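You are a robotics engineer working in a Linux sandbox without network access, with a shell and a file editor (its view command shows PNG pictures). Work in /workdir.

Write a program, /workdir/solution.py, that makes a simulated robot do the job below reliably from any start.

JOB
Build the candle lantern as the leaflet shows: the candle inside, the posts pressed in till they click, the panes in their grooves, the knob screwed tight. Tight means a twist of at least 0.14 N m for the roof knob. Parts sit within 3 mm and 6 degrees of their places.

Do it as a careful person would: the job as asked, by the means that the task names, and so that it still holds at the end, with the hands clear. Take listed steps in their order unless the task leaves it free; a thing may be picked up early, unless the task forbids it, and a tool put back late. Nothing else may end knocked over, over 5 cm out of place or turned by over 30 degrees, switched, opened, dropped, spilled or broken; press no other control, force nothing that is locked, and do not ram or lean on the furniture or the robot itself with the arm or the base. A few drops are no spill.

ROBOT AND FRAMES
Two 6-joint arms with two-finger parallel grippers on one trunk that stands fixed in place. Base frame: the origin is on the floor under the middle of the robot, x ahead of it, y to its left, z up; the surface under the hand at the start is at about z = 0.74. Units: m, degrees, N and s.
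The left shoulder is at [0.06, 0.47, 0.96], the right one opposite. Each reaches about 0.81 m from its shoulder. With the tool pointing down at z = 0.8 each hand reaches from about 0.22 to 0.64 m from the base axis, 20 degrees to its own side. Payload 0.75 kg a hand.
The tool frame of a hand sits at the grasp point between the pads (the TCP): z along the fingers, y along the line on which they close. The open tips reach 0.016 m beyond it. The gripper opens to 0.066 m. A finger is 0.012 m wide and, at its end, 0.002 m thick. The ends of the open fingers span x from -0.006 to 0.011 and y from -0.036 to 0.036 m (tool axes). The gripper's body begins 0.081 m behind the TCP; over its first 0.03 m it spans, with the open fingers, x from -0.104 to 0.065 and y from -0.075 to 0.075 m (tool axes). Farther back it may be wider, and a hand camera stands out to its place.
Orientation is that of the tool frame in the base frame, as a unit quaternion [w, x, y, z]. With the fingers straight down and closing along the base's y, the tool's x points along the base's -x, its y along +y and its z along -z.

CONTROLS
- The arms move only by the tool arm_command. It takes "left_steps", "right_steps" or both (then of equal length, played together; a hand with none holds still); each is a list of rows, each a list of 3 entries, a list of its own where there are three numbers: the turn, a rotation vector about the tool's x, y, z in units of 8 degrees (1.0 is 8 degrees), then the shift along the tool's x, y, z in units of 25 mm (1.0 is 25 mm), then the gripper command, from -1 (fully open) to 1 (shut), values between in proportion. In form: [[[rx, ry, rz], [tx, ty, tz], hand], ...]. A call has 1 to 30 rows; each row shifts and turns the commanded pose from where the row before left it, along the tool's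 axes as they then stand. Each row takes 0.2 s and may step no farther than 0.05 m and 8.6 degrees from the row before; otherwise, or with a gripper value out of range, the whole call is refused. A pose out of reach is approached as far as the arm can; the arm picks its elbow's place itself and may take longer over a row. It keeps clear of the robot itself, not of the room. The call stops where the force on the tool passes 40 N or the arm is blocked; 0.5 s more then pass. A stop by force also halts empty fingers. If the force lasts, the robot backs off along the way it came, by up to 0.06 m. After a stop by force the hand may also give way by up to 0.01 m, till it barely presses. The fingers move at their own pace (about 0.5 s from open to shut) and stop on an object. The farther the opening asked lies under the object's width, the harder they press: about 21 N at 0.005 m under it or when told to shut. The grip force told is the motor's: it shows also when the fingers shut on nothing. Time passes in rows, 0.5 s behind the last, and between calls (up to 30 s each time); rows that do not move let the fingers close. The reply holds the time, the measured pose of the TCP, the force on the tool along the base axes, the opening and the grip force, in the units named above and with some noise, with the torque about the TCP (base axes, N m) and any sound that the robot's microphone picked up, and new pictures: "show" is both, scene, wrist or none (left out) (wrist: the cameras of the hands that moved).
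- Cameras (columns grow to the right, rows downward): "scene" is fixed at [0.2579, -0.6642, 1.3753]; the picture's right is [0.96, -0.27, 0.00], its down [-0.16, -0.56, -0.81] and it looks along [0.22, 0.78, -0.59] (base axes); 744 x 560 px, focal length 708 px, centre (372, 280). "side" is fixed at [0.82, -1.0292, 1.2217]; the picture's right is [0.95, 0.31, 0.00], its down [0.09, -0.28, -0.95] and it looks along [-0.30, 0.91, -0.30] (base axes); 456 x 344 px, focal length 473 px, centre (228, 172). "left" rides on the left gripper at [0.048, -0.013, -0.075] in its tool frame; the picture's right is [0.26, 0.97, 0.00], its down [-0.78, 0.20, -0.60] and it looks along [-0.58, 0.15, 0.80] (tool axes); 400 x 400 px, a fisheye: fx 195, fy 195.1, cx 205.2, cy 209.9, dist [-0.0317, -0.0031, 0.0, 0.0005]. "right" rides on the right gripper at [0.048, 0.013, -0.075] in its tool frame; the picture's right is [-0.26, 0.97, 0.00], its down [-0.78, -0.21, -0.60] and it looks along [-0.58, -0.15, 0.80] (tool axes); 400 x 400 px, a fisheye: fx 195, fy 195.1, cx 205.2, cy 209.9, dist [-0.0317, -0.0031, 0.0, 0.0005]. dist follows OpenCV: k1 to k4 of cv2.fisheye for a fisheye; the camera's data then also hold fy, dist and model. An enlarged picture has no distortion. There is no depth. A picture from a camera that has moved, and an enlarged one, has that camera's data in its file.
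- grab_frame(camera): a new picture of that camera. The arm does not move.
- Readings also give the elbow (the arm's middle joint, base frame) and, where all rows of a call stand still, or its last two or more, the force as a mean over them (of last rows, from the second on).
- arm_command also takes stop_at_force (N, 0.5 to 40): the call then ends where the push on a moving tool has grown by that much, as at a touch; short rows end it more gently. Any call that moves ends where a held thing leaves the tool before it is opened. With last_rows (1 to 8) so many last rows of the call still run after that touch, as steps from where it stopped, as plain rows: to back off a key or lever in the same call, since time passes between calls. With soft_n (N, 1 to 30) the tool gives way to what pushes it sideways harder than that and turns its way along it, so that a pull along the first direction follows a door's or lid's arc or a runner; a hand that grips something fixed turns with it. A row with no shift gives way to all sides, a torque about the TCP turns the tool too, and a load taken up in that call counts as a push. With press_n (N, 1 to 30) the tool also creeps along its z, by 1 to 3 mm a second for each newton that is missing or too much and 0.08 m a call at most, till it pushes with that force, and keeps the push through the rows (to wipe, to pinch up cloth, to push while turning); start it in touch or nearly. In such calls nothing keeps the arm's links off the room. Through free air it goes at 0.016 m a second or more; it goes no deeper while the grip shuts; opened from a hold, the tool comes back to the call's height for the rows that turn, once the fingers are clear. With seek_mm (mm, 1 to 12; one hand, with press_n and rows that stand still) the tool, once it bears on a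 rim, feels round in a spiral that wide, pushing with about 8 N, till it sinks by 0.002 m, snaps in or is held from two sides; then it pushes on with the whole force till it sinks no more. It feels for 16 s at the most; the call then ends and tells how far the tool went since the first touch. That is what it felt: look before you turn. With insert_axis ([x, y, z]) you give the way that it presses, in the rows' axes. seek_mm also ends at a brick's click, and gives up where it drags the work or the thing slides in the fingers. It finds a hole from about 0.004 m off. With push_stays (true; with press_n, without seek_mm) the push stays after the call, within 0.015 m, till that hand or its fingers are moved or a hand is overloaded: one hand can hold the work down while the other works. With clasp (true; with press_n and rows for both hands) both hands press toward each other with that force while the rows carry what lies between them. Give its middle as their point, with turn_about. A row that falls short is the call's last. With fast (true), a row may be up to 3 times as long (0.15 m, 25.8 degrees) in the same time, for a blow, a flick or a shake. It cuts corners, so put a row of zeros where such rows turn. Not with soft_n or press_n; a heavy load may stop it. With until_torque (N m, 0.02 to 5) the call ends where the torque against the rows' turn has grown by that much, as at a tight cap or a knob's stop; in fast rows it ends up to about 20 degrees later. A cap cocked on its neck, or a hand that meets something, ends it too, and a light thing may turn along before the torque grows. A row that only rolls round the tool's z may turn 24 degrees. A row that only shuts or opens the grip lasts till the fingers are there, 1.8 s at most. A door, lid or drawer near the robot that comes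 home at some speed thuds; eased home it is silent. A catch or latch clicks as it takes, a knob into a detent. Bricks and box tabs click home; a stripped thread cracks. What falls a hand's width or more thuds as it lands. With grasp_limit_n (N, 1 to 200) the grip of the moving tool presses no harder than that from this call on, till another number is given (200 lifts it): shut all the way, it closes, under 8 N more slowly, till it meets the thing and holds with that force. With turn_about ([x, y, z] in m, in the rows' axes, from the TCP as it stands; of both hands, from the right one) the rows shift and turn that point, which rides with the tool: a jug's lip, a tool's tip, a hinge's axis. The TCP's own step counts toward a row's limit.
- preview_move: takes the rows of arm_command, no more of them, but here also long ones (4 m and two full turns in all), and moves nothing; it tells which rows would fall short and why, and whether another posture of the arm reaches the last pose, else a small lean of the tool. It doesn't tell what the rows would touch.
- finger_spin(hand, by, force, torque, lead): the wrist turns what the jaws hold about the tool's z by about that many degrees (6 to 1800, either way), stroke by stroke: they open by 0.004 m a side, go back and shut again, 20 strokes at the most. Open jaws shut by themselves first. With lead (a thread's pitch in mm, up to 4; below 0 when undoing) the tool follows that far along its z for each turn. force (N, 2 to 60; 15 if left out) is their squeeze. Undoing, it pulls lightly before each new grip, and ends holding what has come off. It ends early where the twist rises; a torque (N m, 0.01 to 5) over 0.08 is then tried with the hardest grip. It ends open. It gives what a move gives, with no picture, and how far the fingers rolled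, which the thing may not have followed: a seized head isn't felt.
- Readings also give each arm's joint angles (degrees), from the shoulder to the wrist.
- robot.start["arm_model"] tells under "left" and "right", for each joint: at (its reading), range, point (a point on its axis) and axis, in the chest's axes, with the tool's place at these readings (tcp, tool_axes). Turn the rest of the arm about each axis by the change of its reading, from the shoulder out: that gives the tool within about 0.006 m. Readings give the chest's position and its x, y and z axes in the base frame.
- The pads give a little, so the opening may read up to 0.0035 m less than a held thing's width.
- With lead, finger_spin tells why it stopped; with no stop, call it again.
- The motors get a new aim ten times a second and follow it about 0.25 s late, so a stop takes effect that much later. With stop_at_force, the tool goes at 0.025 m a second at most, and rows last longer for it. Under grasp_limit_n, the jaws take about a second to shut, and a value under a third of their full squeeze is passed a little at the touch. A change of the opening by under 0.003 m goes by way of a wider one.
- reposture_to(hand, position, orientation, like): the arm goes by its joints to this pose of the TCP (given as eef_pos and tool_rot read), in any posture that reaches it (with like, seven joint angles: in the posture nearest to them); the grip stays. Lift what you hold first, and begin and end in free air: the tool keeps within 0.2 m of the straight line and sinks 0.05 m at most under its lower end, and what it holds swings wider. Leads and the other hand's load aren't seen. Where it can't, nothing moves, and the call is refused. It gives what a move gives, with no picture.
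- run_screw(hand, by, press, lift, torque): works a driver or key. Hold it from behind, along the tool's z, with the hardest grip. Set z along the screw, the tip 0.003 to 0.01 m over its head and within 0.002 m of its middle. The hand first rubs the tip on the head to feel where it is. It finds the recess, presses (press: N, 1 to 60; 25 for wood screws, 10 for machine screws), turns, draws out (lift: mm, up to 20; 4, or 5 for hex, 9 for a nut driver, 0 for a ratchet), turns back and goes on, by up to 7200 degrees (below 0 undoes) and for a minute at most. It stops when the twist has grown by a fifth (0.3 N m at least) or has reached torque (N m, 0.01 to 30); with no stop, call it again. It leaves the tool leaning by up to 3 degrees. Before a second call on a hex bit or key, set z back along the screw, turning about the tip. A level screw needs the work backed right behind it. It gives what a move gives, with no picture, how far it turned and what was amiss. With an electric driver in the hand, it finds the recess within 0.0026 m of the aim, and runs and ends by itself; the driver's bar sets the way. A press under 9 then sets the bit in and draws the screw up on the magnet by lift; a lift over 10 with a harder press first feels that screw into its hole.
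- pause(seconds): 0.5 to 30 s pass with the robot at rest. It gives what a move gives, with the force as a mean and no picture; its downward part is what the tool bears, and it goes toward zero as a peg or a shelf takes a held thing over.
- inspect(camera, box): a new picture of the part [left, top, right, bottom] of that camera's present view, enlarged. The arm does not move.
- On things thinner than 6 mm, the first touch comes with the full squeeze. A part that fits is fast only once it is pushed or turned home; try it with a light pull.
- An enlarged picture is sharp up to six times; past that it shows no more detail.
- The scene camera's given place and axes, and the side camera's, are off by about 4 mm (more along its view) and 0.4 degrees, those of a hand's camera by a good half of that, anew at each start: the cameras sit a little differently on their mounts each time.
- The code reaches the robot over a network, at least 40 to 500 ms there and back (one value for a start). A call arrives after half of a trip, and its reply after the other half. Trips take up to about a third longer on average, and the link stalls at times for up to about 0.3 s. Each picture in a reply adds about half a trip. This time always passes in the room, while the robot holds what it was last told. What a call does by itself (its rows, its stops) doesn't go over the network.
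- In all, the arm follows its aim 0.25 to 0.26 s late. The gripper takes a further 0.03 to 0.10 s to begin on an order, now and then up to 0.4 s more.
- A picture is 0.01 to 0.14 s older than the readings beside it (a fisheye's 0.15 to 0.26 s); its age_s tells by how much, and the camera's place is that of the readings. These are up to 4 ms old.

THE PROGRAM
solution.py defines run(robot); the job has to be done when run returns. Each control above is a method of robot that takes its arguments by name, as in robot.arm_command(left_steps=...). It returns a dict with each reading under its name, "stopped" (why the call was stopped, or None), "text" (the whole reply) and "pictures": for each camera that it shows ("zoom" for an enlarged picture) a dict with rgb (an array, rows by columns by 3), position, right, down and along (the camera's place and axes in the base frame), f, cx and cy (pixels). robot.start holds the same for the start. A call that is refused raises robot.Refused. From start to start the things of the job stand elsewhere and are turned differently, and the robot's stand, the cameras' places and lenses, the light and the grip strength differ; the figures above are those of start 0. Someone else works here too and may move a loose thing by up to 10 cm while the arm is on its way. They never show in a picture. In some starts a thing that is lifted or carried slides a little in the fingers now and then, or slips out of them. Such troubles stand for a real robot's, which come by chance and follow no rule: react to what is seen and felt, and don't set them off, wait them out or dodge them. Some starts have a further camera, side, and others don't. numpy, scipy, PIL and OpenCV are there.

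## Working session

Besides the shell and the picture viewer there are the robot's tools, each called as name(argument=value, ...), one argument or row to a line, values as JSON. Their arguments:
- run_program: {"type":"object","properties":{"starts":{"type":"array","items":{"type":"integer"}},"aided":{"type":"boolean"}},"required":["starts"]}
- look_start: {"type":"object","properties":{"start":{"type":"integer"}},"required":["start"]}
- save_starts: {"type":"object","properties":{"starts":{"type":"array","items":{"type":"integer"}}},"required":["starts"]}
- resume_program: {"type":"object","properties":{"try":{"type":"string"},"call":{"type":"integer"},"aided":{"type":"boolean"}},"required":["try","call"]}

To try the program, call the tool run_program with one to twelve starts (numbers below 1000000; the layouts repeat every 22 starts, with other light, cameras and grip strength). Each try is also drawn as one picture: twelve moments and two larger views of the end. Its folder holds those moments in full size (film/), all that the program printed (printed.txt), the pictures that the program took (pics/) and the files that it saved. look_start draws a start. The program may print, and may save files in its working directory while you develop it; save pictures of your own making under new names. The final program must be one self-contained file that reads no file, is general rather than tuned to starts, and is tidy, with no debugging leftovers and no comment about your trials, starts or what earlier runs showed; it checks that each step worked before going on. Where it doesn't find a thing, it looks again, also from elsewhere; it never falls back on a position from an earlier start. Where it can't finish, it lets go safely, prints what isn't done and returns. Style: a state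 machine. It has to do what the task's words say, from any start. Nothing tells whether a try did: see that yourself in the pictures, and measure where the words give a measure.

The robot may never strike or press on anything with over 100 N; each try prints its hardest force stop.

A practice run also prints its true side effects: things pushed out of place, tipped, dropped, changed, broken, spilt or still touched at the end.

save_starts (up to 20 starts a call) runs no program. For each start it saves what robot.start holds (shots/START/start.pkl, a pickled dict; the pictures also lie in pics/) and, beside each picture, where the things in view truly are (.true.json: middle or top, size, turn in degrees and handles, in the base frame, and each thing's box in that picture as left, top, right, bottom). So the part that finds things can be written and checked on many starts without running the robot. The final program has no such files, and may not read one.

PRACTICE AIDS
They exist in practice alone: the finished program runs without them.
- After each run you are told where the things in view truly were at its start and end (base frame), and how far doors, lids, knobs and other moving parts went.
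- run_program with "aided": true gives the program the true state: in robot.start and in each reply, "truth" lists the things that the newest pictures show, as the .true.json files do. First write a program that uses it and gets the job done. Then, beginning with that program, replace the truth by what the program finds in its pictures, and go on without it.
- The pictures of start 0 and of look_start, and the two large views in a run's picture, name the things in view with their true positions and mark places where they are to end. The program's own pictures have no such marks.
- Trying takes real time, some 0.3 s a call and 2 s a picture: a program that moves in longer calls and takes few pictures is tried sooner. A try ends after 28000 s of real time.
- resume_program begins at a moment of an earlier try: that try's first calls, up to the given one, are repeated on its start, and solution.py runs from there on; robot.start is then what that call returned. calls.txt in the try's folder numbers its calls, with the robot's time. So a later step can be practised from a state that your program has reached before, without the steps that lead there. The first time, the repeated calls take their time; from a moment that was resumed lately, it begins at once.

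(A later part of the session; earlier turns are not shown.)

```bash
cd /workdir && cat src/90_machine.py
```

```text
# ---------------------------------------------------------------- the job

SEATED = np.r_[2 * MM, 2 * MM, 2 * MM, 3 * DEG, 3 * DEG, 3 * DEG]
ON_STUD = np.r_[0.5 * MM, 0.5 * MM, 5 * MM, 0.5 * DEG, 0.5 * DEG, 0.1 * DEG]
BESIDE = {"socket": ("base",), "candle": ("base", "socket"), "frame": ("post", "pane"), "roof": ("frame",),
          "knob": ("roof",)}
ROLL_RANGE = 160 * DEG
TIGHT = 0.2


class Seat:
    """A place in the lantern, in the base's frame (mm), and the part that sits in it."""

    def __init__(self, kind, x, y, z, quarter=0):
        self.kind, self.local, self.part = kind, upright(x * MM, y * MM, z * MM, quarter * math.pi / 2), None


def lantern_seats():
    top = BASE_TOP + POST_TOP
    return [Seat("socket", 0, 0, BASE_TOP - RECESS_DEPTH), Seat("candle", 0, 0, BASE_TOP - RECESS_DEPTH + SOCKET_FLOOR),
            *(Seat("post", sx * POST_SPAN, sy * POST_SPAN, BASE_TOP) for sx, sy in CORNERS),
            *(Seat("pane", x * POST_SPAN, y * POST_SPAN, BASE_TOP, x) for x, y in ((0, 1), (1, 0), (0, -1), (-1, 0))),
            Seat("frame", 0, 0, top), Seat("roof", 0, 0, top + FRAME_TOP - SPIGOT),
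            Seat("knob", 0, 0, top + FRAME_TOP - SPIGOT + CHIMNEY_TOP)]


class Job:
    """A carry under way. Its goal rides with the holder, if it has one; it fills the seat, if it has one."""

    def __init__(self, carry, holder=None, sink=0.0, seat=None):
        self.carry, self.arm, self.thing = carry, carry.arm, carry.thing
        self.holder, self.sink, self.seat = holder, sink, seat
        self.local = inv(holder.T) @ carry.goal if holder else carry.goal
        self.tries = 0

    @property
    def goal(self):
        return self.holder.T @ self.local if self.holder else self.local

    def tool(self, height):
        """The tool's pose that holds the part so high over its goal."""
        return lifted(self.goal, height) @ inv(self.thing.local)

    @property
    def height(self):
        return self.thing.T[2, 3] - self.goal[2, 3]


class Builder(Worker):
    """The state machine. Each state is a method that returns the name of the next."""

    def __init__(self, robot):
        super().__init__(robot)
        self.seats = lantern_seats()
        self.job = self.haul = None
        self.hauls = self.troubles = 0
        self.tight = False

    def work(self, state="survey"):
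        while state:
            dev_state(self, state)  #D
            try:
                state = getattr(self, state)()
            except Trouble as trouble:
                print(f"{state}: {trouble}")
                self.troubles += 1
                state = "recover" if self.troubles < 8 else "finish"

    @property
    def base(self):
        return self.world.one("base")

    def open_seats(self):
        """The empty seats of the step that is due, the farthest from the left shoulder first."""
        empty = [seat for seat in self.seats if seat.part is None]
        return sorted((seat for seat in empty if seat.kind == empty[0].kind),
                      key=lambda seat: -apart(self.base.T @ seat.local, self.arms[0].shoulder))

    def spare_parts(self, kind):
        """The parts of a kind that are not yet built in, the nearest to the left shoulder first."""
        used = [seat.part for seat in self.seats]
        return sorted((thing for thing in self.world.all(kind) if thing not in used),
                      key=lambda thing: apart(thing.T, self.arms[0].shoulder))

    # -- looking

    def survey(self):
        """Finds the things, and from them the flaws of the arms and cameras."""
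        world, overview = self.world, self.overview()
        self.review([overview], [overview])
        views = [view for arm in reversed(self.arms) for view in self.survey_views(arm)]
        for view in views:
            aim_view(view, world)
        views.insert(0, overview)
        calibrate(views, world)
        self.review(views[::3], views)
        calibrate(views, world, reaches=(3, 2))
        for arm in self.arms: print(arm.name, (arm.flaws / np.r_[[DEG] * 6, [MM] * 3, [DEG] * 3, [MM] * 3, [DEG] * 3]).round(1))  #D
        world.edge = near_edge(views, world)
        for thing in world.roots():
            thing.home = thing.T
        return "recover" if world.lost() else "decide"

    def recover(self):
        """Frees the hands and looks where everything is now."""
        for arm in self.arms:
            thing = arm.held
            if thing and GRIPS[thing.kind].holds(arm.opening):
                return "carry"
            if thing:
                thing.put(thing.T)
                thing.lost, arm.held = True, None
            if apart(arm.tool, self.rest_pose(arm)) > 0.05:
                arm.relax()
                arm.grip(max(arm.asked, arm.opening + 0.012))
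                self.rise(arm, 0.05)
        views = [self.overview()]
        dev_snap(self, views[0])  #D
        for arm in self.arms:
            views += self.survey_views(arm, SURVEY[1:4])
        self.review(views[::2], views)
        if self.world.lost():
            print("not found:", ", ".join(thing.kind for thing in self.world.lost()))
            return "finish"
        return "decide"

    # -- choosing

    def decide(self):
        self.job = None
        seats = self.open_seats()
        if not seats:
            return "inspect"
        self.haul = self.due_haul(seats[0].kind)
        if self.haul and not self.haul.blockers:
            return "drag"
        if self.haul:
            carry = plan_aside(self.world, self.arms, self.haul.blockers[0], self.haul)
            self.job = carry and Job(carry)
        else:
            self.job = self.due_job(seats)
        if self.job is None:
            raise Trouble(f"no way found to go on with the {seats[0].kind}")
        return "fetch"

    def due_haul(self, kind):
        planners = {"socket": (post_rack_hauls, base_hauls), "pane": (pane_rack_hauls,)}.get(kind, ())
        if self.hauls < 8:
            for planner in planners:
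                haul = plan_haul(self.world, self.arms, planner(self.world))
                if haul:
                    return haul
        return None

    def due_job(self, seats):
        """A carry into one of the seats, or else to a spot on the table from where that will be possible."""
        kind, base = seats[0].kind, self.base
        grip, arms, pitches = GRIPS[kind], self.arms, None
        if kind == "knob":
            arms = [arm for arm in arms if apart(base.T, arm.shoulder) < UPRIGHT_REACH + 0.012]
            pitches = [0.0]
        beside = [thing for thing in self.world.members(base) if thing.kind in BESIDE.get(kind, ())]
        parts, best = self.spare_parts(kind), None
        for seat in seats:
            for part in parts:
                carry = plan_carry(self.world, arms, part, [base.T @ seat.local], grip.sink, pitches, beside)
                if carry and (best is None or carry.merit > best.carry.merit):
                    best = Job(carry, base, grip.sink, seat)
                if best and best.carry.merit > 0.25:
                    return best
        if parts and arms and kind in ASIDE_COSTS and (best is None or kind == "knob"):
            carry = plan_handover(self.world, self.arms, parts[0], min(arms, key=lambda arm: apart(parts[0].T, arm.shoulder)))
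            return Job(carry) if carry else best
        return best

    # -- moving the base and the racks

    def drag(self):
        thing, carry, way = self.haul.thing, self.haul.carry, self.haul.way
        arm = carry.arm
        print("  drag", thing.kind, (way[-1] - way[0]) / (MM, MM, DEG), "merit", round(carry.merit, 2), arm.name, show(carry.grasp))  #D
        self.hauls += 1
        self.pinch(carry)
        link = inv(thing.T) @ arm.tool
        length = np.linalg.norm(np.diff(way, axis=0) * (1, 1, 0.12), axis=1).sum()
        shares = np.linspace(0, 1, 2 + int(length / 0.011))[1:]
        places = np.array([np.interp(shares, np.linspace(0, 1, len(way)), column) for column in way.T]).T
        try:
            lag = arm.haul([on_table(place) @ link for place in places], carry.grip.push)
        finally:
            thing.put(on_table(place_of(arm.tool @ inv(link))))
        self.withdraw(carry)
        self.track([arm.look()], thing)
        print("  dragged, off", (place_of(thing.T) - way[-1]) / (MM, MM, DEG))  #D
        if lag > 0.015:
            raise Trouble(f"the {thing.kind} did not follow")
        return "decide"

    # -- carrying a part

    def fetch(self):
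        job = self.job
        print("  plan", job.thing.kind, "seat" if job.seat else "table", round(job.carry.merit, 2), job.arm.name, show(job.thing.T @ job.carry.grasp), "->", show(job.goal @ job.carry.grasp))  #D
        self.take(job.carry)
        self.rise(job.arm, 0.03, 0.005)
        self.check_hold(job.arm, [job.arm.look()])
        if job.seat and job.thing.kind == "knob":
            job.local = spun(job.local, job.arm.joints(job.tool(0))[5] + ROLL_RANGE - 10 * DEG)
        return "carry"

    def carry(self):
        job = self.job
        self.travel(job.arm, within_reach(job.arm, job.tool(job.sink + 0.02)))
        return "align"

    def look_at_job(self):
        """Measures the held part and its holder in the same pictures. Gives how far that shifted the tool's goal."""
        job, arm, thing = self.job, self.job.arm, self.job.thing
        before, views = job.tool(0), [arm.look()]
        if thing.kind in ("post", "pane"):
            views.append(arm.zoom(views[0], apply(thing.T, thing.shape.corners[thing.shape.corners[:, 2] < 0.02])))
        if job.holder:
            self.track(views, job.holder)
        self.check_hold(arm, views)
        return apart(before @ thing.local, job.tool(0) @ thing.local)

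    def align(self):
        job = self.job
        tip = (0, 0, -TENON * MM if job.thing.kind == "post" else 0)
        self.look_at_job()
        job.arm.settle(job.tool(job.sink + 0.008), 1.5 * MM, 2 * MM, apply(job.thing.local, tip), tries=3)
        for _ in range(3 if job.holder else 0):
            shift = self.look_at_job()
            miss = job.arm.settle(job.tool(job.sink + 0.006), 0.5 * MM, 2 * MM, apply(job.thing.local, tip))
            print("  aligned", round(shift * 1000, 2), (miss * 1000).round(2), "off", fmt(gap(job.goal, job.thing.T)))  #D
            if shift < 1.2 * MM:
                break
        return "insert"

    def lower(self, height, pace=0.003, push=None):
        """Lowers the held part to that height over its goal. Gives by how much it stayed above that."""
        job = self.job
        job.arm.glide(job.tool(height), pace, free=False, push=None if push is None else -UP * push)
        print("  lower %.1f push %s:" % (height * 1000, push), fmt(gap(job.goal, job.thing.T)), job.arm.force, round(job.arm.opening * 1000, 1))  #D
        return job.height - height

    def insert(self):
        job = self.job
        if job.holder is None:
            self.lower(0.0, push=4)
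            return "release"
        home = {"post": self.press_post, "pane": self.slide_pane, "knob": self.start_knob}.get(job.thing.kind, self.set_in)
        if home():
            return "screw" if job.thing.kind == "knob" else "release"
        job.tries += 1
        job.arm.glide(job.tool(job.sink + 0.012), 0.005, free=False)
        if job.tries >= 4:
            raise Trouble(f"the {job.thing.kind} does not go in")
        return "align"

    def set_in(self):
        self.lower(0.0)
        return self.lower(0.0, push=self.job.carry.grip.push) < min(3 * MM, 0.6 * self.job.sink)

    def press_post(self):
        arm, snaps = self.job.arm, self.job.arm.snaps
        if self.lower(0.003) > 0.006 and self.lower(0.003, push=6) > 0.006:
            return False
        for push in (self.job.carry.grip.push, 20, 26):
            self.lower(0.0, push=push)
            if arm.snaps > snaps:
                return True
        return False

    def slide_pane(self):
        job = self.job
        if self.lower(job.sink - 0.011) > 0.005 and self.lower(job.sink - 0.011, push=3) > 0.005:
            return False
        self.look_at_job()
        off = gap(job.goal, job.thing.T)
        print("  entered", fmt(off))  #D
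        if abs(off[1]) + 0.04 * abs(off[5]) > 0.005 or job.height > job.sink - 0.004:
            return False
        return self.lower(job.sink / 2, 0.006) < 0.008 and self.lower(0.002, 0.006) < 0.008 and self.set_in()

    def start_knob(self):
        return self.lower(0.006, push=self.job.carry.grip.push) < 3.5 * MM

    def release(self):
        job, thing = self.job, self.job.thing
        thing.put(job.goal, job.holder)
        self.withdraw(job.carry)
        view = job.arm.look()
        if job.holder is None:
            self.track([view], thing)
            return "decide"
        self.track([view], job.holder, without=thing)
        fit = refine([view], alone(thing), thing.T, SEATED, self.world.solids([thing]))
        print("  seated", round(fit.support, 2), fit.count, fmt(gap(thing.T, fit.T)), "match", round(fit.match, 2))  #D
        if job.seat:
            job.seat.part = thing
        return "decide"

    # -- the knob

    def regrip_knob(self, roll, squeeze=None):
        """Opens the fingers, turns the wrist back to that roll and centres it on the knob. Gives the knob's height."""
        job, arm, knob = self.job, self.job.arm, self.job.thing
        if arm.held:
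            knob.put(lifted(job.goal, job.height), job.holder)
        arm.grip(job.carry.grip.opening)
        arm.held = None
        arm.roll(roll - arm.q[5], 23 * DEG, rests=1)
        view = arm.look()
        self.track([view], job.holder, without=knob)
        fit = refine([view], alone(knob), knob.T, ON_STUD, self.world.solids([knob]))
        print("  knob", round(fit.support, 2), round(fit.match, 2), fit.count, fmt(gap(job.goal, fit.T)))  #D
        if fit.support < 0.5:
            raise Trouble("the knob is not on its stud")
        knob.put(lifted(job.goal, fit.T[2, 3] - job.goal[2, 3]), job.holder)
        goal = knob.T @ job.carry.grip.tool(0.0, np.eye(4))
        miss = arm.settle(spun(goal, arm.q[5] - arm.joints(goal)[5]), 0.8 * MM, 1.5 * MM, tries=3)
        print("  centred", (miss * 1000).round(1))  #D
        return job.height

    def screw(self):
        arm = self.job.arm
        for _ in range(14):
            arm.grip(0.0, grasp_limit_n=12)
            snug = arm.roll(ROLL_RANGE - arm.q[5], 20 * DEG, until_torque=0.1)
            print("  stroke", snug, "q5 %.0f" % (arm.q[5] / DEG), round(arm.twist, 2), arm.force, round(arm.opening * 1000, 1))  #D
            height = self.regrip_knob(-ROLL_RANGE)
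            if snug and height < 2.5 * MM:
                return "tighten"
        raise Trouble("the knob does not run down")

    def tighten(self):
        job, arm = self.job, self.job.arm

        def twists(count):
            for _ in range(count):
                arm.roll(1.5 * DEG, 2 * DEG, rests=3)
                yield arm.twist

        idle = np.mean(list(twists(5))[1:])
        arm.grip(0.0, grasp_limit_n=200)
        felt = [0.0]
        for twist in twists(60):
            felt.append(twist - idle)
            if np.mean(felt[-2:]) > TIGHT or (len(felt) > 8 and min(felt[-7:]) > 0.16):
                self.tight = True
                break
        print("  tighten idle", round(idle, 3), np.round(felt, 2).tolist())  #D
        self.withdraw(job.carry)
        if not self.tight:
            raise Trouble("the knob does not come tight")
        job.seat.part = job.thing
        return "decide"

    # -- the end

    def inspect(self):
        return "finish"

    def finish(self):
        for arm in self.arms:
            self.park(arm)
        return None


def run(robot):
    Builder(robot).work()
```

```bash
cd /workdir && cat src/70_work.py src/50_world.py
```

```text
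# ---------------------------------------------------------------- handling

FIRM_HOLD = np.r_[1.5 * MM, 0.8 * MM, 0.8 * MM, 0.3 * DEG, 0.5 * DEG, 0.3 * DEG]
LOOSE_HOLD = np.r_[3 * MM, 0.8 * MM, 3 * MM, 0.3 * DEG, 4 * DEG, 0.3 * DEG]
SLIPS = np.array([pose((x * MM, 0, z * MM), rot_y(tip * DEG))
                  for x in range(-8, 9) for z in range(-8, 17, 2) for tip in range(-15, 16)])
WORK_AREA = np.array([(x, y, z) for x in (0.24, 0.72) for y in (-0.3, 0.36) for z in (TABLE, TABLE + 0.11)])
SURVEY = ((0.40, 0.22, 0.99, 0, 25), (0.50, 0.16, 0.97, -35, 15), (0.36, 0.10, 1.00, 40, 30), (0.47, 0.02, 0.98, 5, 35),
          (0.33, 0.03, 0.98, -30, 15), (0.54, 0.24, 1.00, 30, 5), (0.42, 0.14, 1.02, -55, 25))


def alone(thing):
    return [(thing.shape, np.eye(4))]


def top_of(thing):
    return apply(thing.T, thing.shape.corners)[:, 2].max() + (0.009 if thing.kind in ("post", "roof") else 0)


class Worker:
    """The two arms, the room's camera and the picture of the table that they share."""

    def __init__(self, robot):
        self.robot = robot
        self.arms = [Arm(robot, "left"), Arm(robot, "right")]
        self.scene = Watcher(robot, "scene")
        self.world = World()

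    def other(self, arm):
        return self.arms[arm is self.arms[0]]

    def rest_pose(self, arm):
        return pose((0.28, 0.48, 1.0), pointing(0)) if arm.side > 0 else pose((0.25, -0.70, 1.0), pointing(-50 * DEG))

    def park(self, arm):
        if apart(arm.tool, self.rest_pose(arm)) > 0.05:
            arm.follow(plan_path(self.world, arm, self.rest_pose(arm), 0.04))

    def travel(self, arm, goal):
        self.park(self.other(arm))
        arm.follow(plan_path(self.world, arm, goal, 0.025 if arm.held else 0.04))

    def rise(self, arm, height, pace=0.01):
        arm.glide(within_reach(arm, lifted(arm.tool, height)), pace, free=False)

    def overview(self):
        """The work area as the room's camera sees it, with both arms out of the way."""
        for arm in self.arms:
            self.park(arm)
        return self.scene.zoom(self.scene.look(), WORK_AREA)

    def survey_views(self, arm, stations=SURVEY):
        views = []
        for x, y, z, heading, pitch in stations:
            point = (x, y * arm.side, z)
            T = pose(point, pointing(arm.heading_to(point) + heading * DEG * arm.side, pitch * DEG))
            while clearance(arm.hand_solids(T, arm.asked), self.world.solids()) < 0.04:
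                T = within_reach(arm, lifted(T, 0.02))
            self.travel(arm, T)
            views.append(arm.look())
        return views

    def review(self, scanned, views):
        """Checks each thing on the table against the views, and searches the scanned ones for those that are lost."""
        world = self.world
        for thing in world.roots():
            group, others = world.group(thing)
            fit = refine(views, group, thing.T, ON_TABLE, others)
            print("  review", thing.kind, round(fit.match, 2), fit.count, fmt(gap(thing.T, fit.T)))  #D
            if fit.match > PRESENT:
                thing.put(on_table(place_of(fit.T)))
            elif fit.count > 20:
                thing.lost = True
        for thing in world.lost():
            fit = search(scanned, views, world, thing)
            if fit.match > FOUND:
                thing.put(on_table(place_of(fit.T)))
                thing.home = thing.T

    def track(self, views, thing, without=None):
        """Brings the place of a thing on the table, with all that rides on it, up to date."""
        root = thing.root
        group, others = self.world.group(root, without)
        fit = refine(views, group, root.T, ON_TABLE, others)
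        if fit.support < 0.6 or fit.match < PRESENT:
            start, _ = sweep(views, group, root.T, 0.02, 0.001, np.arange(-9, 10, 3) * DEG, others)
            fit = max(fit, refine(views, group, start, ON_TABLE, others), key=lambda f: f.match)
        print("  track", root.kind, round(fit.support, 2), round(fit.match, 2), fit.count, fmt(gap(root.T, fit.T)))  #D
        if fit.support < 0.55 or fit.match < PRESENT or fit.count < 15:
            raise Trouble(f"the {root.kind} is not where it was")
        root.put(on_table(place_of(fit.T)))

    def check_hold(self, arm, views):
        """Brings the held part's place in the fingers up to date; it may have slid or tipped between the pads."""
        thing = arm.held
        if not GRIPS[thing.kind].holds(arm.opening):
            raise Trouble(f"the {thing.kind} has left the fingers")
        group, others = [(thing.shape, arm.grasped)], self.world.solids([thing])
        fit = refine(views, group, arm.tool, FIRM_HOLD, others, reaches=(8, 6, 4, 2.5, 2))
        print("  hold", round(fit.support, 2), round(fit.match, 2), fit.count, fmt(gap(arm.tool, fit.T)), round(arm.opening * 1000, 1))  #D
        if fit.support < 0.8:
            poses = arm.tool @ SLIPS
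            start = poses[sum(Outline(view, group, arm.tool, others).scores(poses, 2) for view in views).argmax()]
            slid = refine(views, group, start, LOOSE_HOLD, others)
            print("   slid?", round(slid.support, 2), round(slid.match, 2), fmt(gap(arm.tool, slid.T)))  #D
            if slid.support > max(0.6, fit.support + 0.08):
                arm.grasped = inv(arm.tool) @ slid.T @ arm.grasped
                thing.put(arm.tool @ arm.grasped, arm)
                return slid
        thing.put(fit.T @ arm.grasped, arm)
        return fit

    def pinch(self, carry):
        """Goes over the part, looks where it is, comes down and shuts the fingers on it."""
        thing, arm, grip = carry.thing, carry.arm, carry.grip
        height = max(0.04, top_of(thing) + 0.035 - (thing.T @ carry.grasp)[2, 3])
        arm.asked = grip.opening
        self.travel(arm, within_reach(arm, lifted(thing.T @ carry.grasp, height)))
        view = arm.look()
        self.track([view], thing)
        dev_others(self, view, thing)  #D
        arm.settle(within_reach(arm, lifted(thing.T @ carry.grasp, height - 0.012)), 2 * MM, 3 * MM, tries=2)
        miss = arm.settle(thing.T @ carry.grasp, 0.8 * MM, 1.5 * MM, tries=3)
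        if thing.kind == "base":
            arm.glide(thing.T @ carry.grasp, free=False, push=-grip.push * UP)
            miss = gap(thing.T @ carry.grasp, arm.tool)[:3]  #D
        arm.grip(0.0, grasp_limit_n=200)
        print("  pinch", thing.kind, "miss", (miss * 1000).round(1), "opening %.1f" % (arm.opening * 1000))  #D
        if not grip.holds(arm.opening):
            raise Trouble(f"the fingers missed the {thing.kind}")

    def take(self, carry):
        thing, arm = carry.thing, carry.arm
        self.pinch(carry)
        off = gap(arm.tool, thing.T @ carry.grasp) * (1, 0, 1, 0, 1, thing.kind == "roof")
        arm.held, arm.grasped = thing, nudged(np.eye(4), off) @ inv(carry.grasp)
        thing.put(arm.tool @ arm.grasped, arm)

    def withdraw(self, carry):
        """Opens the fingers and draws them up clear of the part."""
        arm = carry.arm
        arm.relax()
        arm.grip(carry.grip.opening)
        arm.held = None
        self.rise(arm, max(0.03, top_of(carry.thing) + 0.045 - arm.tool[2, 3]))


# ---------------------------------------------------------------- what is known of the table

LEFT_WALL = 0.61
LEAFLET_FOOT = 0.725
LEAFLET_LEAN = 30 * DEG


class Thing:
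    """A part or a rack. It rides with its parent, a thing or an arm, if it has one."""

    def __init__(self, kind, parent=None, at=(0, 0, 0)):
        self.kind, self.shape = kind, SHAPES[kind]
        self.parent, self.local = parent, pose(np.array(at) * MM)
        self.home, self.lost = None, parent is None

    def put(self, T, parent=None):
        self.parent, self.lost = parent, False
        self.local = inv(self._frame()) @ T

    def _frame(self):
        if self.parent is None:
            return np.eye(4)
        return self.parent.tool if isinstance(self.parent, Arm) else self.parent.T

    @property
    def T(self):
        return self._frame() @ self.local

    @property
    def root(self):
        return self.parent.root if isinstance(self.parent, Thing) else self


class World:
    """The kit, the large things first, and the table's near edge. A thing counts as lost until it is seen."""

    def __init__(self):
        self.kit = [Thing(kind) for kind in ("base", "frame", "roof", "post rack", "pane rack", "candle", "socket", "knob")]
        self.kit += [Thing("post", self.one("post rack"), (sx * RACK_SPAN, sy * RACK_SPAN, RACK_TOP)) for sx, sy in CORNERS]
        self.kit += [Thing("pane", self.one("pane rack"), (0, y, SLOT_FLOOR)) for y in SLOTS]
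        self.edge = None

    @property
    def things(self):
        return [thing for thing in self.kit if not thing.root.lost]

    def lost(self):
        return [thing for thing in self.kit if thing.lost]

    def all(self, kind):
        return [thing for thing in self.things if thing.kind == kind]

    def one(self, kind):
        return next(thing for thing in self.kit if thing.kind == kind)

    def roots(self):
        return [thing for thing in self.things if thing.parent is None]

    def children(self, parent):
        return [thing for thing in self.kit if thing.parent is parent]

    def members(self, root):
        return [thing for thing in self.kit if thing.root is root]

    def solids(self, without=()):
        return [(thing.shape, thing.T) for thing in self.things if thing not in without]

    def group(self, root, without=None, panes=False):
        """The shapes that ride rigidly with a thing, and everything else. Panes rattle, so they are mostly left out."""
        members = [thing for thing in self.members(root)
                   if thing is root or (panes or thing.kind != "pane") and thing is not without]
        back = inv(root.T)
        return [(thing.shape, back @ thing.T) for thing in members], self.solids(members)


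def place_of(T):
    return np.array([T[0, 3], T[1, 3], yaw_of(T)])


def on_table(place):
    return upright(place[0], place[1], TABLE, place[2])


def box_distances(places, shape, points):
    """How far each of the points lies from the shape's outer box at each place (x, y, yaw)."""
    x, y = (points[:, k] - places[..., k, None] for k in (0, 1))
    c, s = np.cos(places[..., 2, None]), np.sin(places[..., 2, None])
    hx, hy, _ = shape.corners.max(0)
    return np.hypot(np.maximum(np.abs(c * x + s * y) - hx, 0), np.maximum(np.abs(c * y - s * x) - hy, 0))


def clearance(bodies, obstacles):
    """The least distance between two lists of placed shapes, up to 5 cm."""
    least = 0.05
    for shape, T in bodies:
        for other, where in obstacles:
            if norm(apply(T, shape.middle) - apply(where, other.middle)) < shape.radius + other.radius + least:
                relative = inv(T) @ where
                least = min(least, shape.distance(apply(relative, np.vstack([other.points[::2], other.corners]))),
                            other.distance(apply(inv(relative), np.vstack([shape.points[::2], shape.corners]))))
    return least


def room_clearance(bodies):
    """The least distance of placed shapes from the leaflet's stand or the wall, and from the table."""
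    points = np.vstack([apply(T, shape.corners) for shape, T in bodies])
    heights = points[:, 2] - TABLE
    stand = (LEAFLET_FOOT - points[:, 0]) * math.cos(LEAFLET_LEAN) + heights * math.sin(LEAFLET_LEAN)
    return min(stand.min(), LEFT_WALL - points[:, 1].max()), heights.min()


def aim_view(view, world):
    """Turns a hand camera's pose till the things' outlines lie roughly on the picture."""
    group = [(thing.shape, inv(view.T) @ thing.T) for thing in world.things if thing.kind != "pane"]
    span = np.arange(-8, 8.1, 0.7) * DEG
    turns = np.array([(x, y, z) for x in span for y in span for z in np.arange(-6, 6.1, 2) * DEG])
    poses = np.repeat(view.T[None], len(turns), axis=0)
    poses[:, :3, :3] = view.T[:3, :3] @ Rotation.from_rotvec(turns).as_matrix()
    start = poses[Outline(view, group, view.T).scores(poses, 2).argmax()]
    fit = refine([view], group, start, np.r_[[10 * MM] * 3, [3 * DEG] * 3], reaches=(6, 6, 4, 3))
    view.T = view.T @ inv(fit.T) @ view.T
    return fit


def calibrate(views, world, reaches=(5, 4, 3, 2, 2)):
    """Fits the cameras' flaws and the places of the things on the table to all views at once.

    Returns for each thing the share of its outline that lies on edges, view by view.
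    """
    owners = list(dict.fromkeys(view.owner for view in views))
    roots = world.roots()
    spreads = ([owner.spread for owner in owners] + [view.owner.jitter for view in views]
               + [np.array([0.05, 0.05, 0.5])] * len(roots))
    ends = np.cumsum([len(spread) for spread in spreads])
    place = {key: np.arange(end - len(spread), end) for key, spread, end in zip(owners + views + roots, spreads, ends)}
    stiffness = 1 / np.concatenate(spreads) ** 2
    level = np.eye(6)[:, [0, 1, 5]]
    softness = np.diag(np.r_[[0.2 * MM] * 3, [0.2 * DEG] * 3] ** 2)
    jitters = {view: gap(view.owner.camera_at(view.q), view.T) for view in views}
    supports = {}
    for reach in reaches:
        found = []
        for view in views:
            for root in roots:
                outline = Outline(view, *world.group(root)[:1], root.T, world.group(root)[1])
                if len(outline) >= 20:
                    found.append((view, root, Evidence(outline, reach)))
        levers = {view: np.stack([gap(view.owner.camera_at(view.q), view.owner.camera_at(view.q, view.owner.flaws + d))
                                  for d in np.eye(len(view.owner.spread)) * 1e-6], axis=1) / 1e-6 for view in views}
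        for width in WIDTHS * reach:
            H = np.diag(stiffness)
            b = -stiffness * np.concatenate([owner.flaws for owner in owners] + [jitters[view] for view in views]
                                            + [np.zeros(3 * len(roots))])
            supports = {root: [] for root in roots}
            for view, root, evidence in found:
                information, pull, hits = evidence.weigh(root.T, width)
                supports[root].append(hits / evidence.weights.sum())
                soften = np.linalg.inv(np.eye(6) + information @ softness) * min(1.0, supports[root][-1] / 0.7) ** 4
                seen = -adjoint(inv(root.T) @ view.T)
                J = np.hstack([seen @ levers[view], seen, level])
                index = np.r_[place[view.owner], place[view], place[root]]
                H[np.ix_(index, index)] += J.T @ soften @ information @ J
                b[index] += J.T @ soften @ pull
            step = np.linalg.solve(H, b)
            for owner in owners:
                owner.flaws = owner.flaws + step[place[owner]]
            for view in views:
                jitters[view] = jitters[view] + step[place[view]]
                view.T = nudged(view.owner.camera_at(view.q), jitters[view])
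            for root in roots:
                root.put(nudged(root.T, level @ step[place[root]]))
    return supports
```

```bash
cd /workdir && cat src/40_arm.py src/55_find.py
```

```text
# ---------------------------------------------------------------- the arms

UPPER_ARM, FOREARM, WRIST = 0.30594, 0.3, 0.1998
TOOL_AXES = np.array([[0, 0, 1.0], [0, 1, 0], [-1, 0, 0]])
JOINT_LOW = np.array([-150, -150, 16, -110, 14, -170]) * DEG
JOINT_HIGH = np.array([150, -9.2, 150, 110, 122, 170]) * DEG
STIFFNESS = np.array([4.0, 5.0, 4.5, 2.0, 2.8, 1.0]) / DEG
FULL_OPENING = 0.066


class Trouble(Exception):
    """A step did not go as planned; the state machine looks again and decides anew."""


def forward(q):
    """The tool's pose from the shoulder."""
    upper = rot_z(q[0]) @ rot_y(q[1])
    lower = upper @ rot_y(q[2])
    hand = lower @ rot_x(q[3]) @ rot_y(q[4]) @ rot_x(q[5])
    return pose(UPPER_ARM * upper[:, 0] + FOREARM * lower[:, 0] + WRIST * hand[:, 0], hand @ TOOL_AXES)


def backward(T):
    """The elbow-up joint angles for a tool pose from the shoulder; the elbow is straight where it is too far."""
    x, y, z = T[:3, 3] - WRIST * T[:3, 2]
    bend = (x * x + y * y + z * z - UPPER_ARM ** 2 - FOREARM ** 2) / (2 * UPPER_ARM * FOREARM)
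    elbow = math.acos(min(1.0, max(-1.0, bend)))
    swing = math.atan2(y, x)
    lift = -math.atan2(z, math.hypot(x, y)) - math.atan2(FOREARM * math.sin(elbow), UPPER_ARM + FOREARM * math.cos(elbow))
    M = (rot_z(swing) @ rot_y(lift + elbow)).T @ T[:3, :3] @ TOOL_AXES.T
    return np.array([swing, lift, elbow, math.atan2(M[1, 0], -M[2, 0]), math.acos(min(1.0, max(-1.0, M[0, 0]))),
                     math.atan2(M[0, 1], M[0, 2])])


def pointing(heading, pitch=0.0):
    """The tool's axes with the fingers down, leaning by pitch toward heading and closing across it."""
    return rot_z(heading) @ rot_y(-pitch) @ np.diag([-1.0, 1, -1])


def levers(q):
    """How the tool shifts and turns along its own axes for a turn of each joint."""
    here = forward(q)
    return np.stack([gap(here, forward(q + d)) for d in np.eye(6) * 1e-6], axis=1) / 1e-6


class Friction:
    """Learns where the joints come to rest: at their aim plus sag, short of it by drag in the way they came."""

    REVERSAL = np.array([0.08, 0.1, 0.15, 0.12, 0.15, 0.12]) * DEG
    DRIFT = np.r_[0.2, 0.4, 0.4, 0.4, 0.4, 0.4, 0.02, 0.08, 0.04, 0.02, 0.02, 0.02] * DEG
    SCATTER = np.r_[[0.5 * MM] * 3, [0.17 * DEG] * 3]

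    def __init__(self):
        self.sag = np.array([0, 0.65, 0, 0, 0, 0]) * DEG
        self.drag = np.array([0.14, 0.78, 0.36, 0.2, 0.25, 0.15]) * DEG
        self.doubt = np.diag((2 * self.DRIFT) ** 2)

    def forget(self, share):
        self.doubt += np.diag(self.DRIFT ** 2) * min(share, 1.0)

    def learn(self, q, miss, ways):
        back = np.linalg.inv(levers(q))
        noise = back @ np.diag(self.SCATTER ** 2) @ back.T + np.diag((0.4 * self.REVERSAL) ** 2)
        H = np.hstack([np.eye(6), -np.diag(ways)])
        gain = self.doubt @ H.T @ np.linalg.inv(H @ self.doubt @ H.T + noise)
        step = gain @ miss
        self.sag = self.sag + step[:6]
        self.drag = np.clip(self.drag + step[6:], 0, 1.5 * DEG)
        self.doubt = self.doubt - gain @ H @ self.doubt


class Arm:
    """Moves one arm in true poses. Its flaws are the offsets of its joints, its root and its camera."""

    spread = np.r_[[3 * DEG] * 6, [3 * MM] * 3, [0.2 * DEG] * 3, [2.5 * MM] * 3, [0.3 * DEG] * 3]
    jitter = np.r_[[0.25 * MM] * 3, [0.07 * DEG] * 3]

    def __init__(self, robot, name):
        self.robot, self.name = robot, name
        self.side = 1 if name == "left" else -1
        self.shoulder = pose((0.06, 0.47 * self.side, 0.96))
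        self.flaws = np.zeros(len(self.spread))
        self.held = self.grasped = None
        self.asked = FULL_OPENING
        self.snaps = 0
        self._read(robot.start)
        self.mount = inv(self.shoulder @ forward(self.q)) @ View(robot.start["pictures"][name]).T
        self.friction = Friction()
        self.aim = self.shoulder @ forward(self.q - self.friction.sag)

    def _read(self, reply):
        w, x, y, z = reply[self.name + "_tool_rot"]
        read = pose(reply[self.name + "_eef_pos"], Rotation.from_quat([x, y, z, w]).as_matrix())
        self.q = backward(inv(self.shoulder) @ read)
        self.opening = reply[self.name + "_gripper_width"]
        self.force = np.array(reply[self.name + "_contact_force"])
        self.twist = float(np.dot(reply[self.name + "_torque"], -self.tool[:3, 2]))
        self.snaps += "snap" in reply.get("text", "")

    def tool_at(self, q, flaws=None):
        flaws = self.flaws if flaws is None else flaws
        return nudged(self.shoulder, flaws[6:12]) @ forward(q + flaws[:6])

    def camera_at(self, q, flaws=None):
        flaws = self.flaws if flaws is None else flaws
        return nudged(self.tool_at(q, flaws) @ self.mount, flaws[12:])

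    @property
    def tool(self):
        return self.tool_at(self.q)

    def joints(self, T):
        return backward(inv(nudged(self.shoulder, self.flaws[6:12])) @ T) - self.flaws[:6]

    def slack(self, T):
        """How far the joint nearest to its limit is from it, in radians; below zero out of reach."""
        q = self.joints(T)
        return float(min((q - JOINT_LOW).min(), (JOINT_HIGH - q).min()))

    def heading_to(self, point):
        return math.atan2(point[1] - self.shoulder[1, 3], point[0] - self.shoulder[0, 3])

    # -- commands

    def _row(self, step):
        grip = float(np.clip(1 - 2 * self.asked / FULL_OPENING, -1, 1))
        return [(step[3:] / (8 * DEG)).tolist(), (step[:3] / (25 * MM)).tolist(), grip]

    def _send(self, rows, options):
        """Plays the rows. True if they ended early at the torque that the options ask for."""
        size = math.ceil(len(rows) / math.ceil(len(rows) / 30))
        for first in range(0, len(rows), size):
            reply = self.robot.arm_command(**{self.name + "_steps": rows[first:first + size]}, **options)
            self._read(reply)
            if reply["stopped"]:
                self.aim = self.shoulder @ forward(self.q)
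                if "until_torque" in options and "torque" in reply["stopped"]:
                    return True
                raise Trouble(f"the {self.name} arm {reply['stopped']}")
        return False

    def _aim_at(self, path, options):
        """Aims at the joint angles of the path, one row for each, more where a step is too long."""
        rows = []
        for q in path:
            goal = self.shoulder @ forward(q - self.friction.sag)
            step = gap(self.aim, goal)
            for left in range(max(1, math.ceil(max(norm(step[:3]) / 0.048, norm(step[3:]) / (8.3 * DEG)))), 0, -1):
                step = gap(self.aim, goal) / left
                rows.append(self._row(step))
                self.aim = nudged(self.aim, step)
        self._send(rows, options)

    def _bend(self, q, force):
        """How much farther the soft joints must aim for the tool to push with that force."""
        return levers(q)[:3].T @ self.tool_at(q)[:3, :3].T @ force / STIFFNESS

    def follow(self, path, free=True, push=None, pull=None, **options):
        """Follows a path of joint angles, each aimed at beyond its friction.

        In free air the miss at its end teaches the friction. push is a force that builds up at the end of the path;
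        pull is one that is kept up all the way.
        """
        friction, ways, aims = self.friction, np.zeros(6), []
        for before, q in zip([self.q] + path, path):
            ways = np.clip(ways + (q - before) / friction.REVERSAL, -1, 1)
            aims.append(q + friction.drag * ways)
        friction.forget(0.004 + np.abs(path[-1] - self.q).max() / (40 * DEG))
        if pull is not None:
            aims = [aim + self._bend(path[-1], pull) for aim in aims + aims[-1:]]
        elif push is not None:
            count = 2 + int(norm(push) / 2)
            aims += [aims[-1] + self._bend(path[-1], push) * min(1.0, k / count) for k in range(1, count + 3)]
        else:
            aims += aims[-1:] * 2 + path[-1:]
        self._aim_at(aims, options)
        if free:
            friction.learn(self.q, self.q - path[-1], ways)

    def haul(self, way, press):
        """Drags what the fingers pinch along tool poses, pulling the harder the more it lags. Gives the last lag."""
        pull = np.zeros(3)
        for k, T in enumerate(way + way[-1:] * 4):
            self.follow(self.line(self.tool, T, 0.02), free=False, pull=pull - press * UP)
            lag = (T[:3, 3] - self.tool[:3, 3]) * (1, 1, 0)
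            print("    haul", k, (lag * 1000).round(1), "dz %.1f" % ((self.tool[2, 3] - T[2, 3]) * 1000), pull.round(1), round(press, 1), self.force, round(self.opening * 1000, 1))  #D
            if norm(lag) > 0.04 or (k >= len(way) - 1 and norm(lag) < 0.0045):
                break
            press = min(12.0, press + 2000 * max(0.0, self.tool[2, 3] - T[2, 3] - 0.5 * MM))
            pull = pull + 280 * lag
            pull *= min(1.0, 20 / max(norm(pull), 1e-9))
        return norm(lag)

    def roll(self, angle, step, rests=0, **options):
        """Turns the last joint alone. True if a torque that the options ask for has ended the turn."""
        count = max(1, math.ceil(abs(angle) / step))
        self.aim = self.aim @ pose(R=rot_z(angle))
        rows = [self._row(np.r_[np.zeros(5), angle / count])] * count + [self._row(np.zeros(6))] * rests
        return self._send(rows, options)

    def relax(self):
        """Stops pushing."""
        self._aim_at([self.q] * 2, {})

    def grip(self, opening, **options):
        self.asked = min(opening, FULL_OPENING)
        self._send([self._row(np.zeros(6))] * 3, options)

    def line(self, start, end, pace):
        """Joint angles along a straight line, so many metres to the row."""
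        step = gap(start, end)
        count = max(1, math.ceil(max(norm(step[:3]) / pace, norm(step[3:]) / (4 * pace))))
        return [self.joints(nudged(start, step * k / count)) for k in range(1, count + 1)]

    def glide(self, T, pace=0.01, **how):
        self.follow(self.line(self.tool, T, pace), **how)

    def settle(self, T, within, height, point=(0, 0, 0), tries=6):
        """Comes to rest at T in free air, with that point of the tool's frame so near to its place."""
        for attempt in range(tries + 1):
            miss = apply(T, point) - apply(self.tool, point)
            if (norm(miss[:2]) < within and abs(miss[2]) < height and norm(gap(self.tool, T)[3:]) < 0.8 * DEG
                    or attempt == tries):
                return miss
            self.glide(T, 0.008)

    # -- pictures

    def hand_solids(self, T, opening):
        fingers = [(FINGERS[side], T @ pose((0, side * opening / 2, 0))) for side in (-1, 1)]
        return fingers + [(PALM, T), (LENSES[self.side], T)]

    def _placed(self, data):
        view = View(data)
        view.owner, view.q = self, backward(inv(self.shoulder) @ view.T @ inv(self.mount))
        view.T = self.camera_at(view.q)
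        view.blockers = self.hand_solids(self.tool_at(view.q), self.opening)[:3]
        return view

    def look(self):
        return self._placed(self.robot.grab_frame(camera=self.name)["pictures"][self.name])

    def zoom(self, view, points):
        """An enlarged picture round those points of the view."""
        return self._placed(self.robot.inspect(camera=self.name, box=view.box(points))["pictures"]["zoom"])


class Watcher:
    """A camera that is fixed in the room. Its flaws are the error of its given pose."""

    spread = np.r_[4 * MM, 4 * MM, 8 * MM, [0.4 * DEG] * 3]
    jitter = np.r_[[0.05 * MM] * 3, [0.005 * DEG] * 3]

    def __init__(self, robot, name):
        self.robot, self.name = robot, name
        self.flaws = np.zeros(6)

    def camera_at(self, given, flaws=None):
        return nudged(given, self.flaws if flaws is None else flaws)

    def _placed(self, data):
        view = View(data)
        view.owner, view.q = self, view.T
        view.T = self.camera_at(view.q)
        return view

    def look(self):
        return self._placed(self.robot.grab_frame(camera=self.name)["pictures"][self.name])

    def zoom(self, view, points):
        return self._placed(self.robot.inspect(camera=self.name, box=view.box(points))["pictures"]["zoom"])


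# ---------------------------------------------------------------- finding things

ON_TABLE = np.r_[0.01, 0.01, 0.3 * MM, 0.1 * DEG, 0.1 * DEG, 6 * DEG]
FOLDS = {"base": 4, "frame": 4, "roof": 4, "post rack": 4, "pane rack": 2}
PRESENT, FOUND = 0.36, 0.48
TILE = 0.075
TILES = [(x, y) for x in np.arange(0.27, 0.74, TILE) for y in np.arange(-0.31, 0.40, TILE)]


def candidates(views, world, thing):
    """For each tile of the table, the free place where the thing's outline matches the pictures best; the best first."""
    group, _ = world.group(thing, panes=True)
    fold = FOLDS.get(thing.kind)
    step, blur, yaws = (0.005, 2.5, np.arange(0, 360 / fold, 9) * DEG) if fold else (0.003, 1.5, [0.0])
    span = np.arange(step / 2, TILE, step) - TILE / 2
    found = []
    for tile in TILES:
        spots = np.array([(x, y) for x in span for y in span]) + tile
        for other in world.roots():
            spots = spots[box_distances(place_of(other.T), other.shape, spots) > thing.shape.corners[:, 0].max() - 0.012]
        best = (0.0, None)
        for yaw in yaws if len(spots) else ():
            T = on_table((*tile, yaw))
            poses = np.repeat(T[None], len(spots), axis=0)
            poses[:, :2, 3] = spots
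            scores = mean_scores([Outline(view, group, T) for view in views], poses, blur)
            best = max(best, (scores.max(), poses[scores.argmax()]), key=lambda entry: entry[0])
        found += [best] if best[0] > 0 else []
    return [T for _, T in sorted(found, key=lambda entry: -entry[0])]


def search(scanned, views, world, thing):
    """The best fit in all the views of those places for a lost thing that the scanned views suggest."""
    group, others = world.group(thing, panes=True)
    yaws = np.arange(-4, 5, 4) * DEG if thing.kind in FOLDS else [0.0]
    fits = []
    for T in candidates(scanned, world, thing)[:10]:
        T, _ = sweep(scanned, group, T, 0.006, 0.0015, yaws)
        fit = refine(views, group, T, ON_TABLE, others, reaches=(3, 2))
        if fit.count >= max(20, 0.4 * sum(len(Outline(view, group, fit.T)) for view in views)):
            fits.append(fit)
    fits.sort(key=lambda fit: -fit.match)  #D
    if fits: print("  search", thing.kind, "%.2f/%.2f" % (fits[0].match, max([0] + [f.match for f in fits if apart(f.T, fits[0].T) > 0.015])), show(fits[0].T))  #D
    return max(fits, key=lambda fit: fit.match, default=Fit(thing.T))


def near_edge(views, world):
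    """The x of the table's near edge."""
    line = Shape()
    line.line((0, -250, 0), (0, 350, 0))
    xs = np.arange(0.17, min(thing.T[0, 3] for thing in world.roots()), 0.001)
    scores = []
    for part in np.array_split(xs, 8):
        poses = [on_table((x, 0, 0)) for x in part]
        outlines = [Outline(view, [(line, np.eye(4))], poses[len(poses) // 2], world.solids()) for view in views]
        scores += list(mean_scores(outlines, poses, 1))
    print("  edge", xs[np.argmax(scores)].round(3), np.round(np.max(scores), 2), np.round(np.max(np.array(scores)[np.abs(xs - xs[np.argmax(scores)]) > 0.008]), 2))  #D
    return float(xs[np.argmax(scores)])
```

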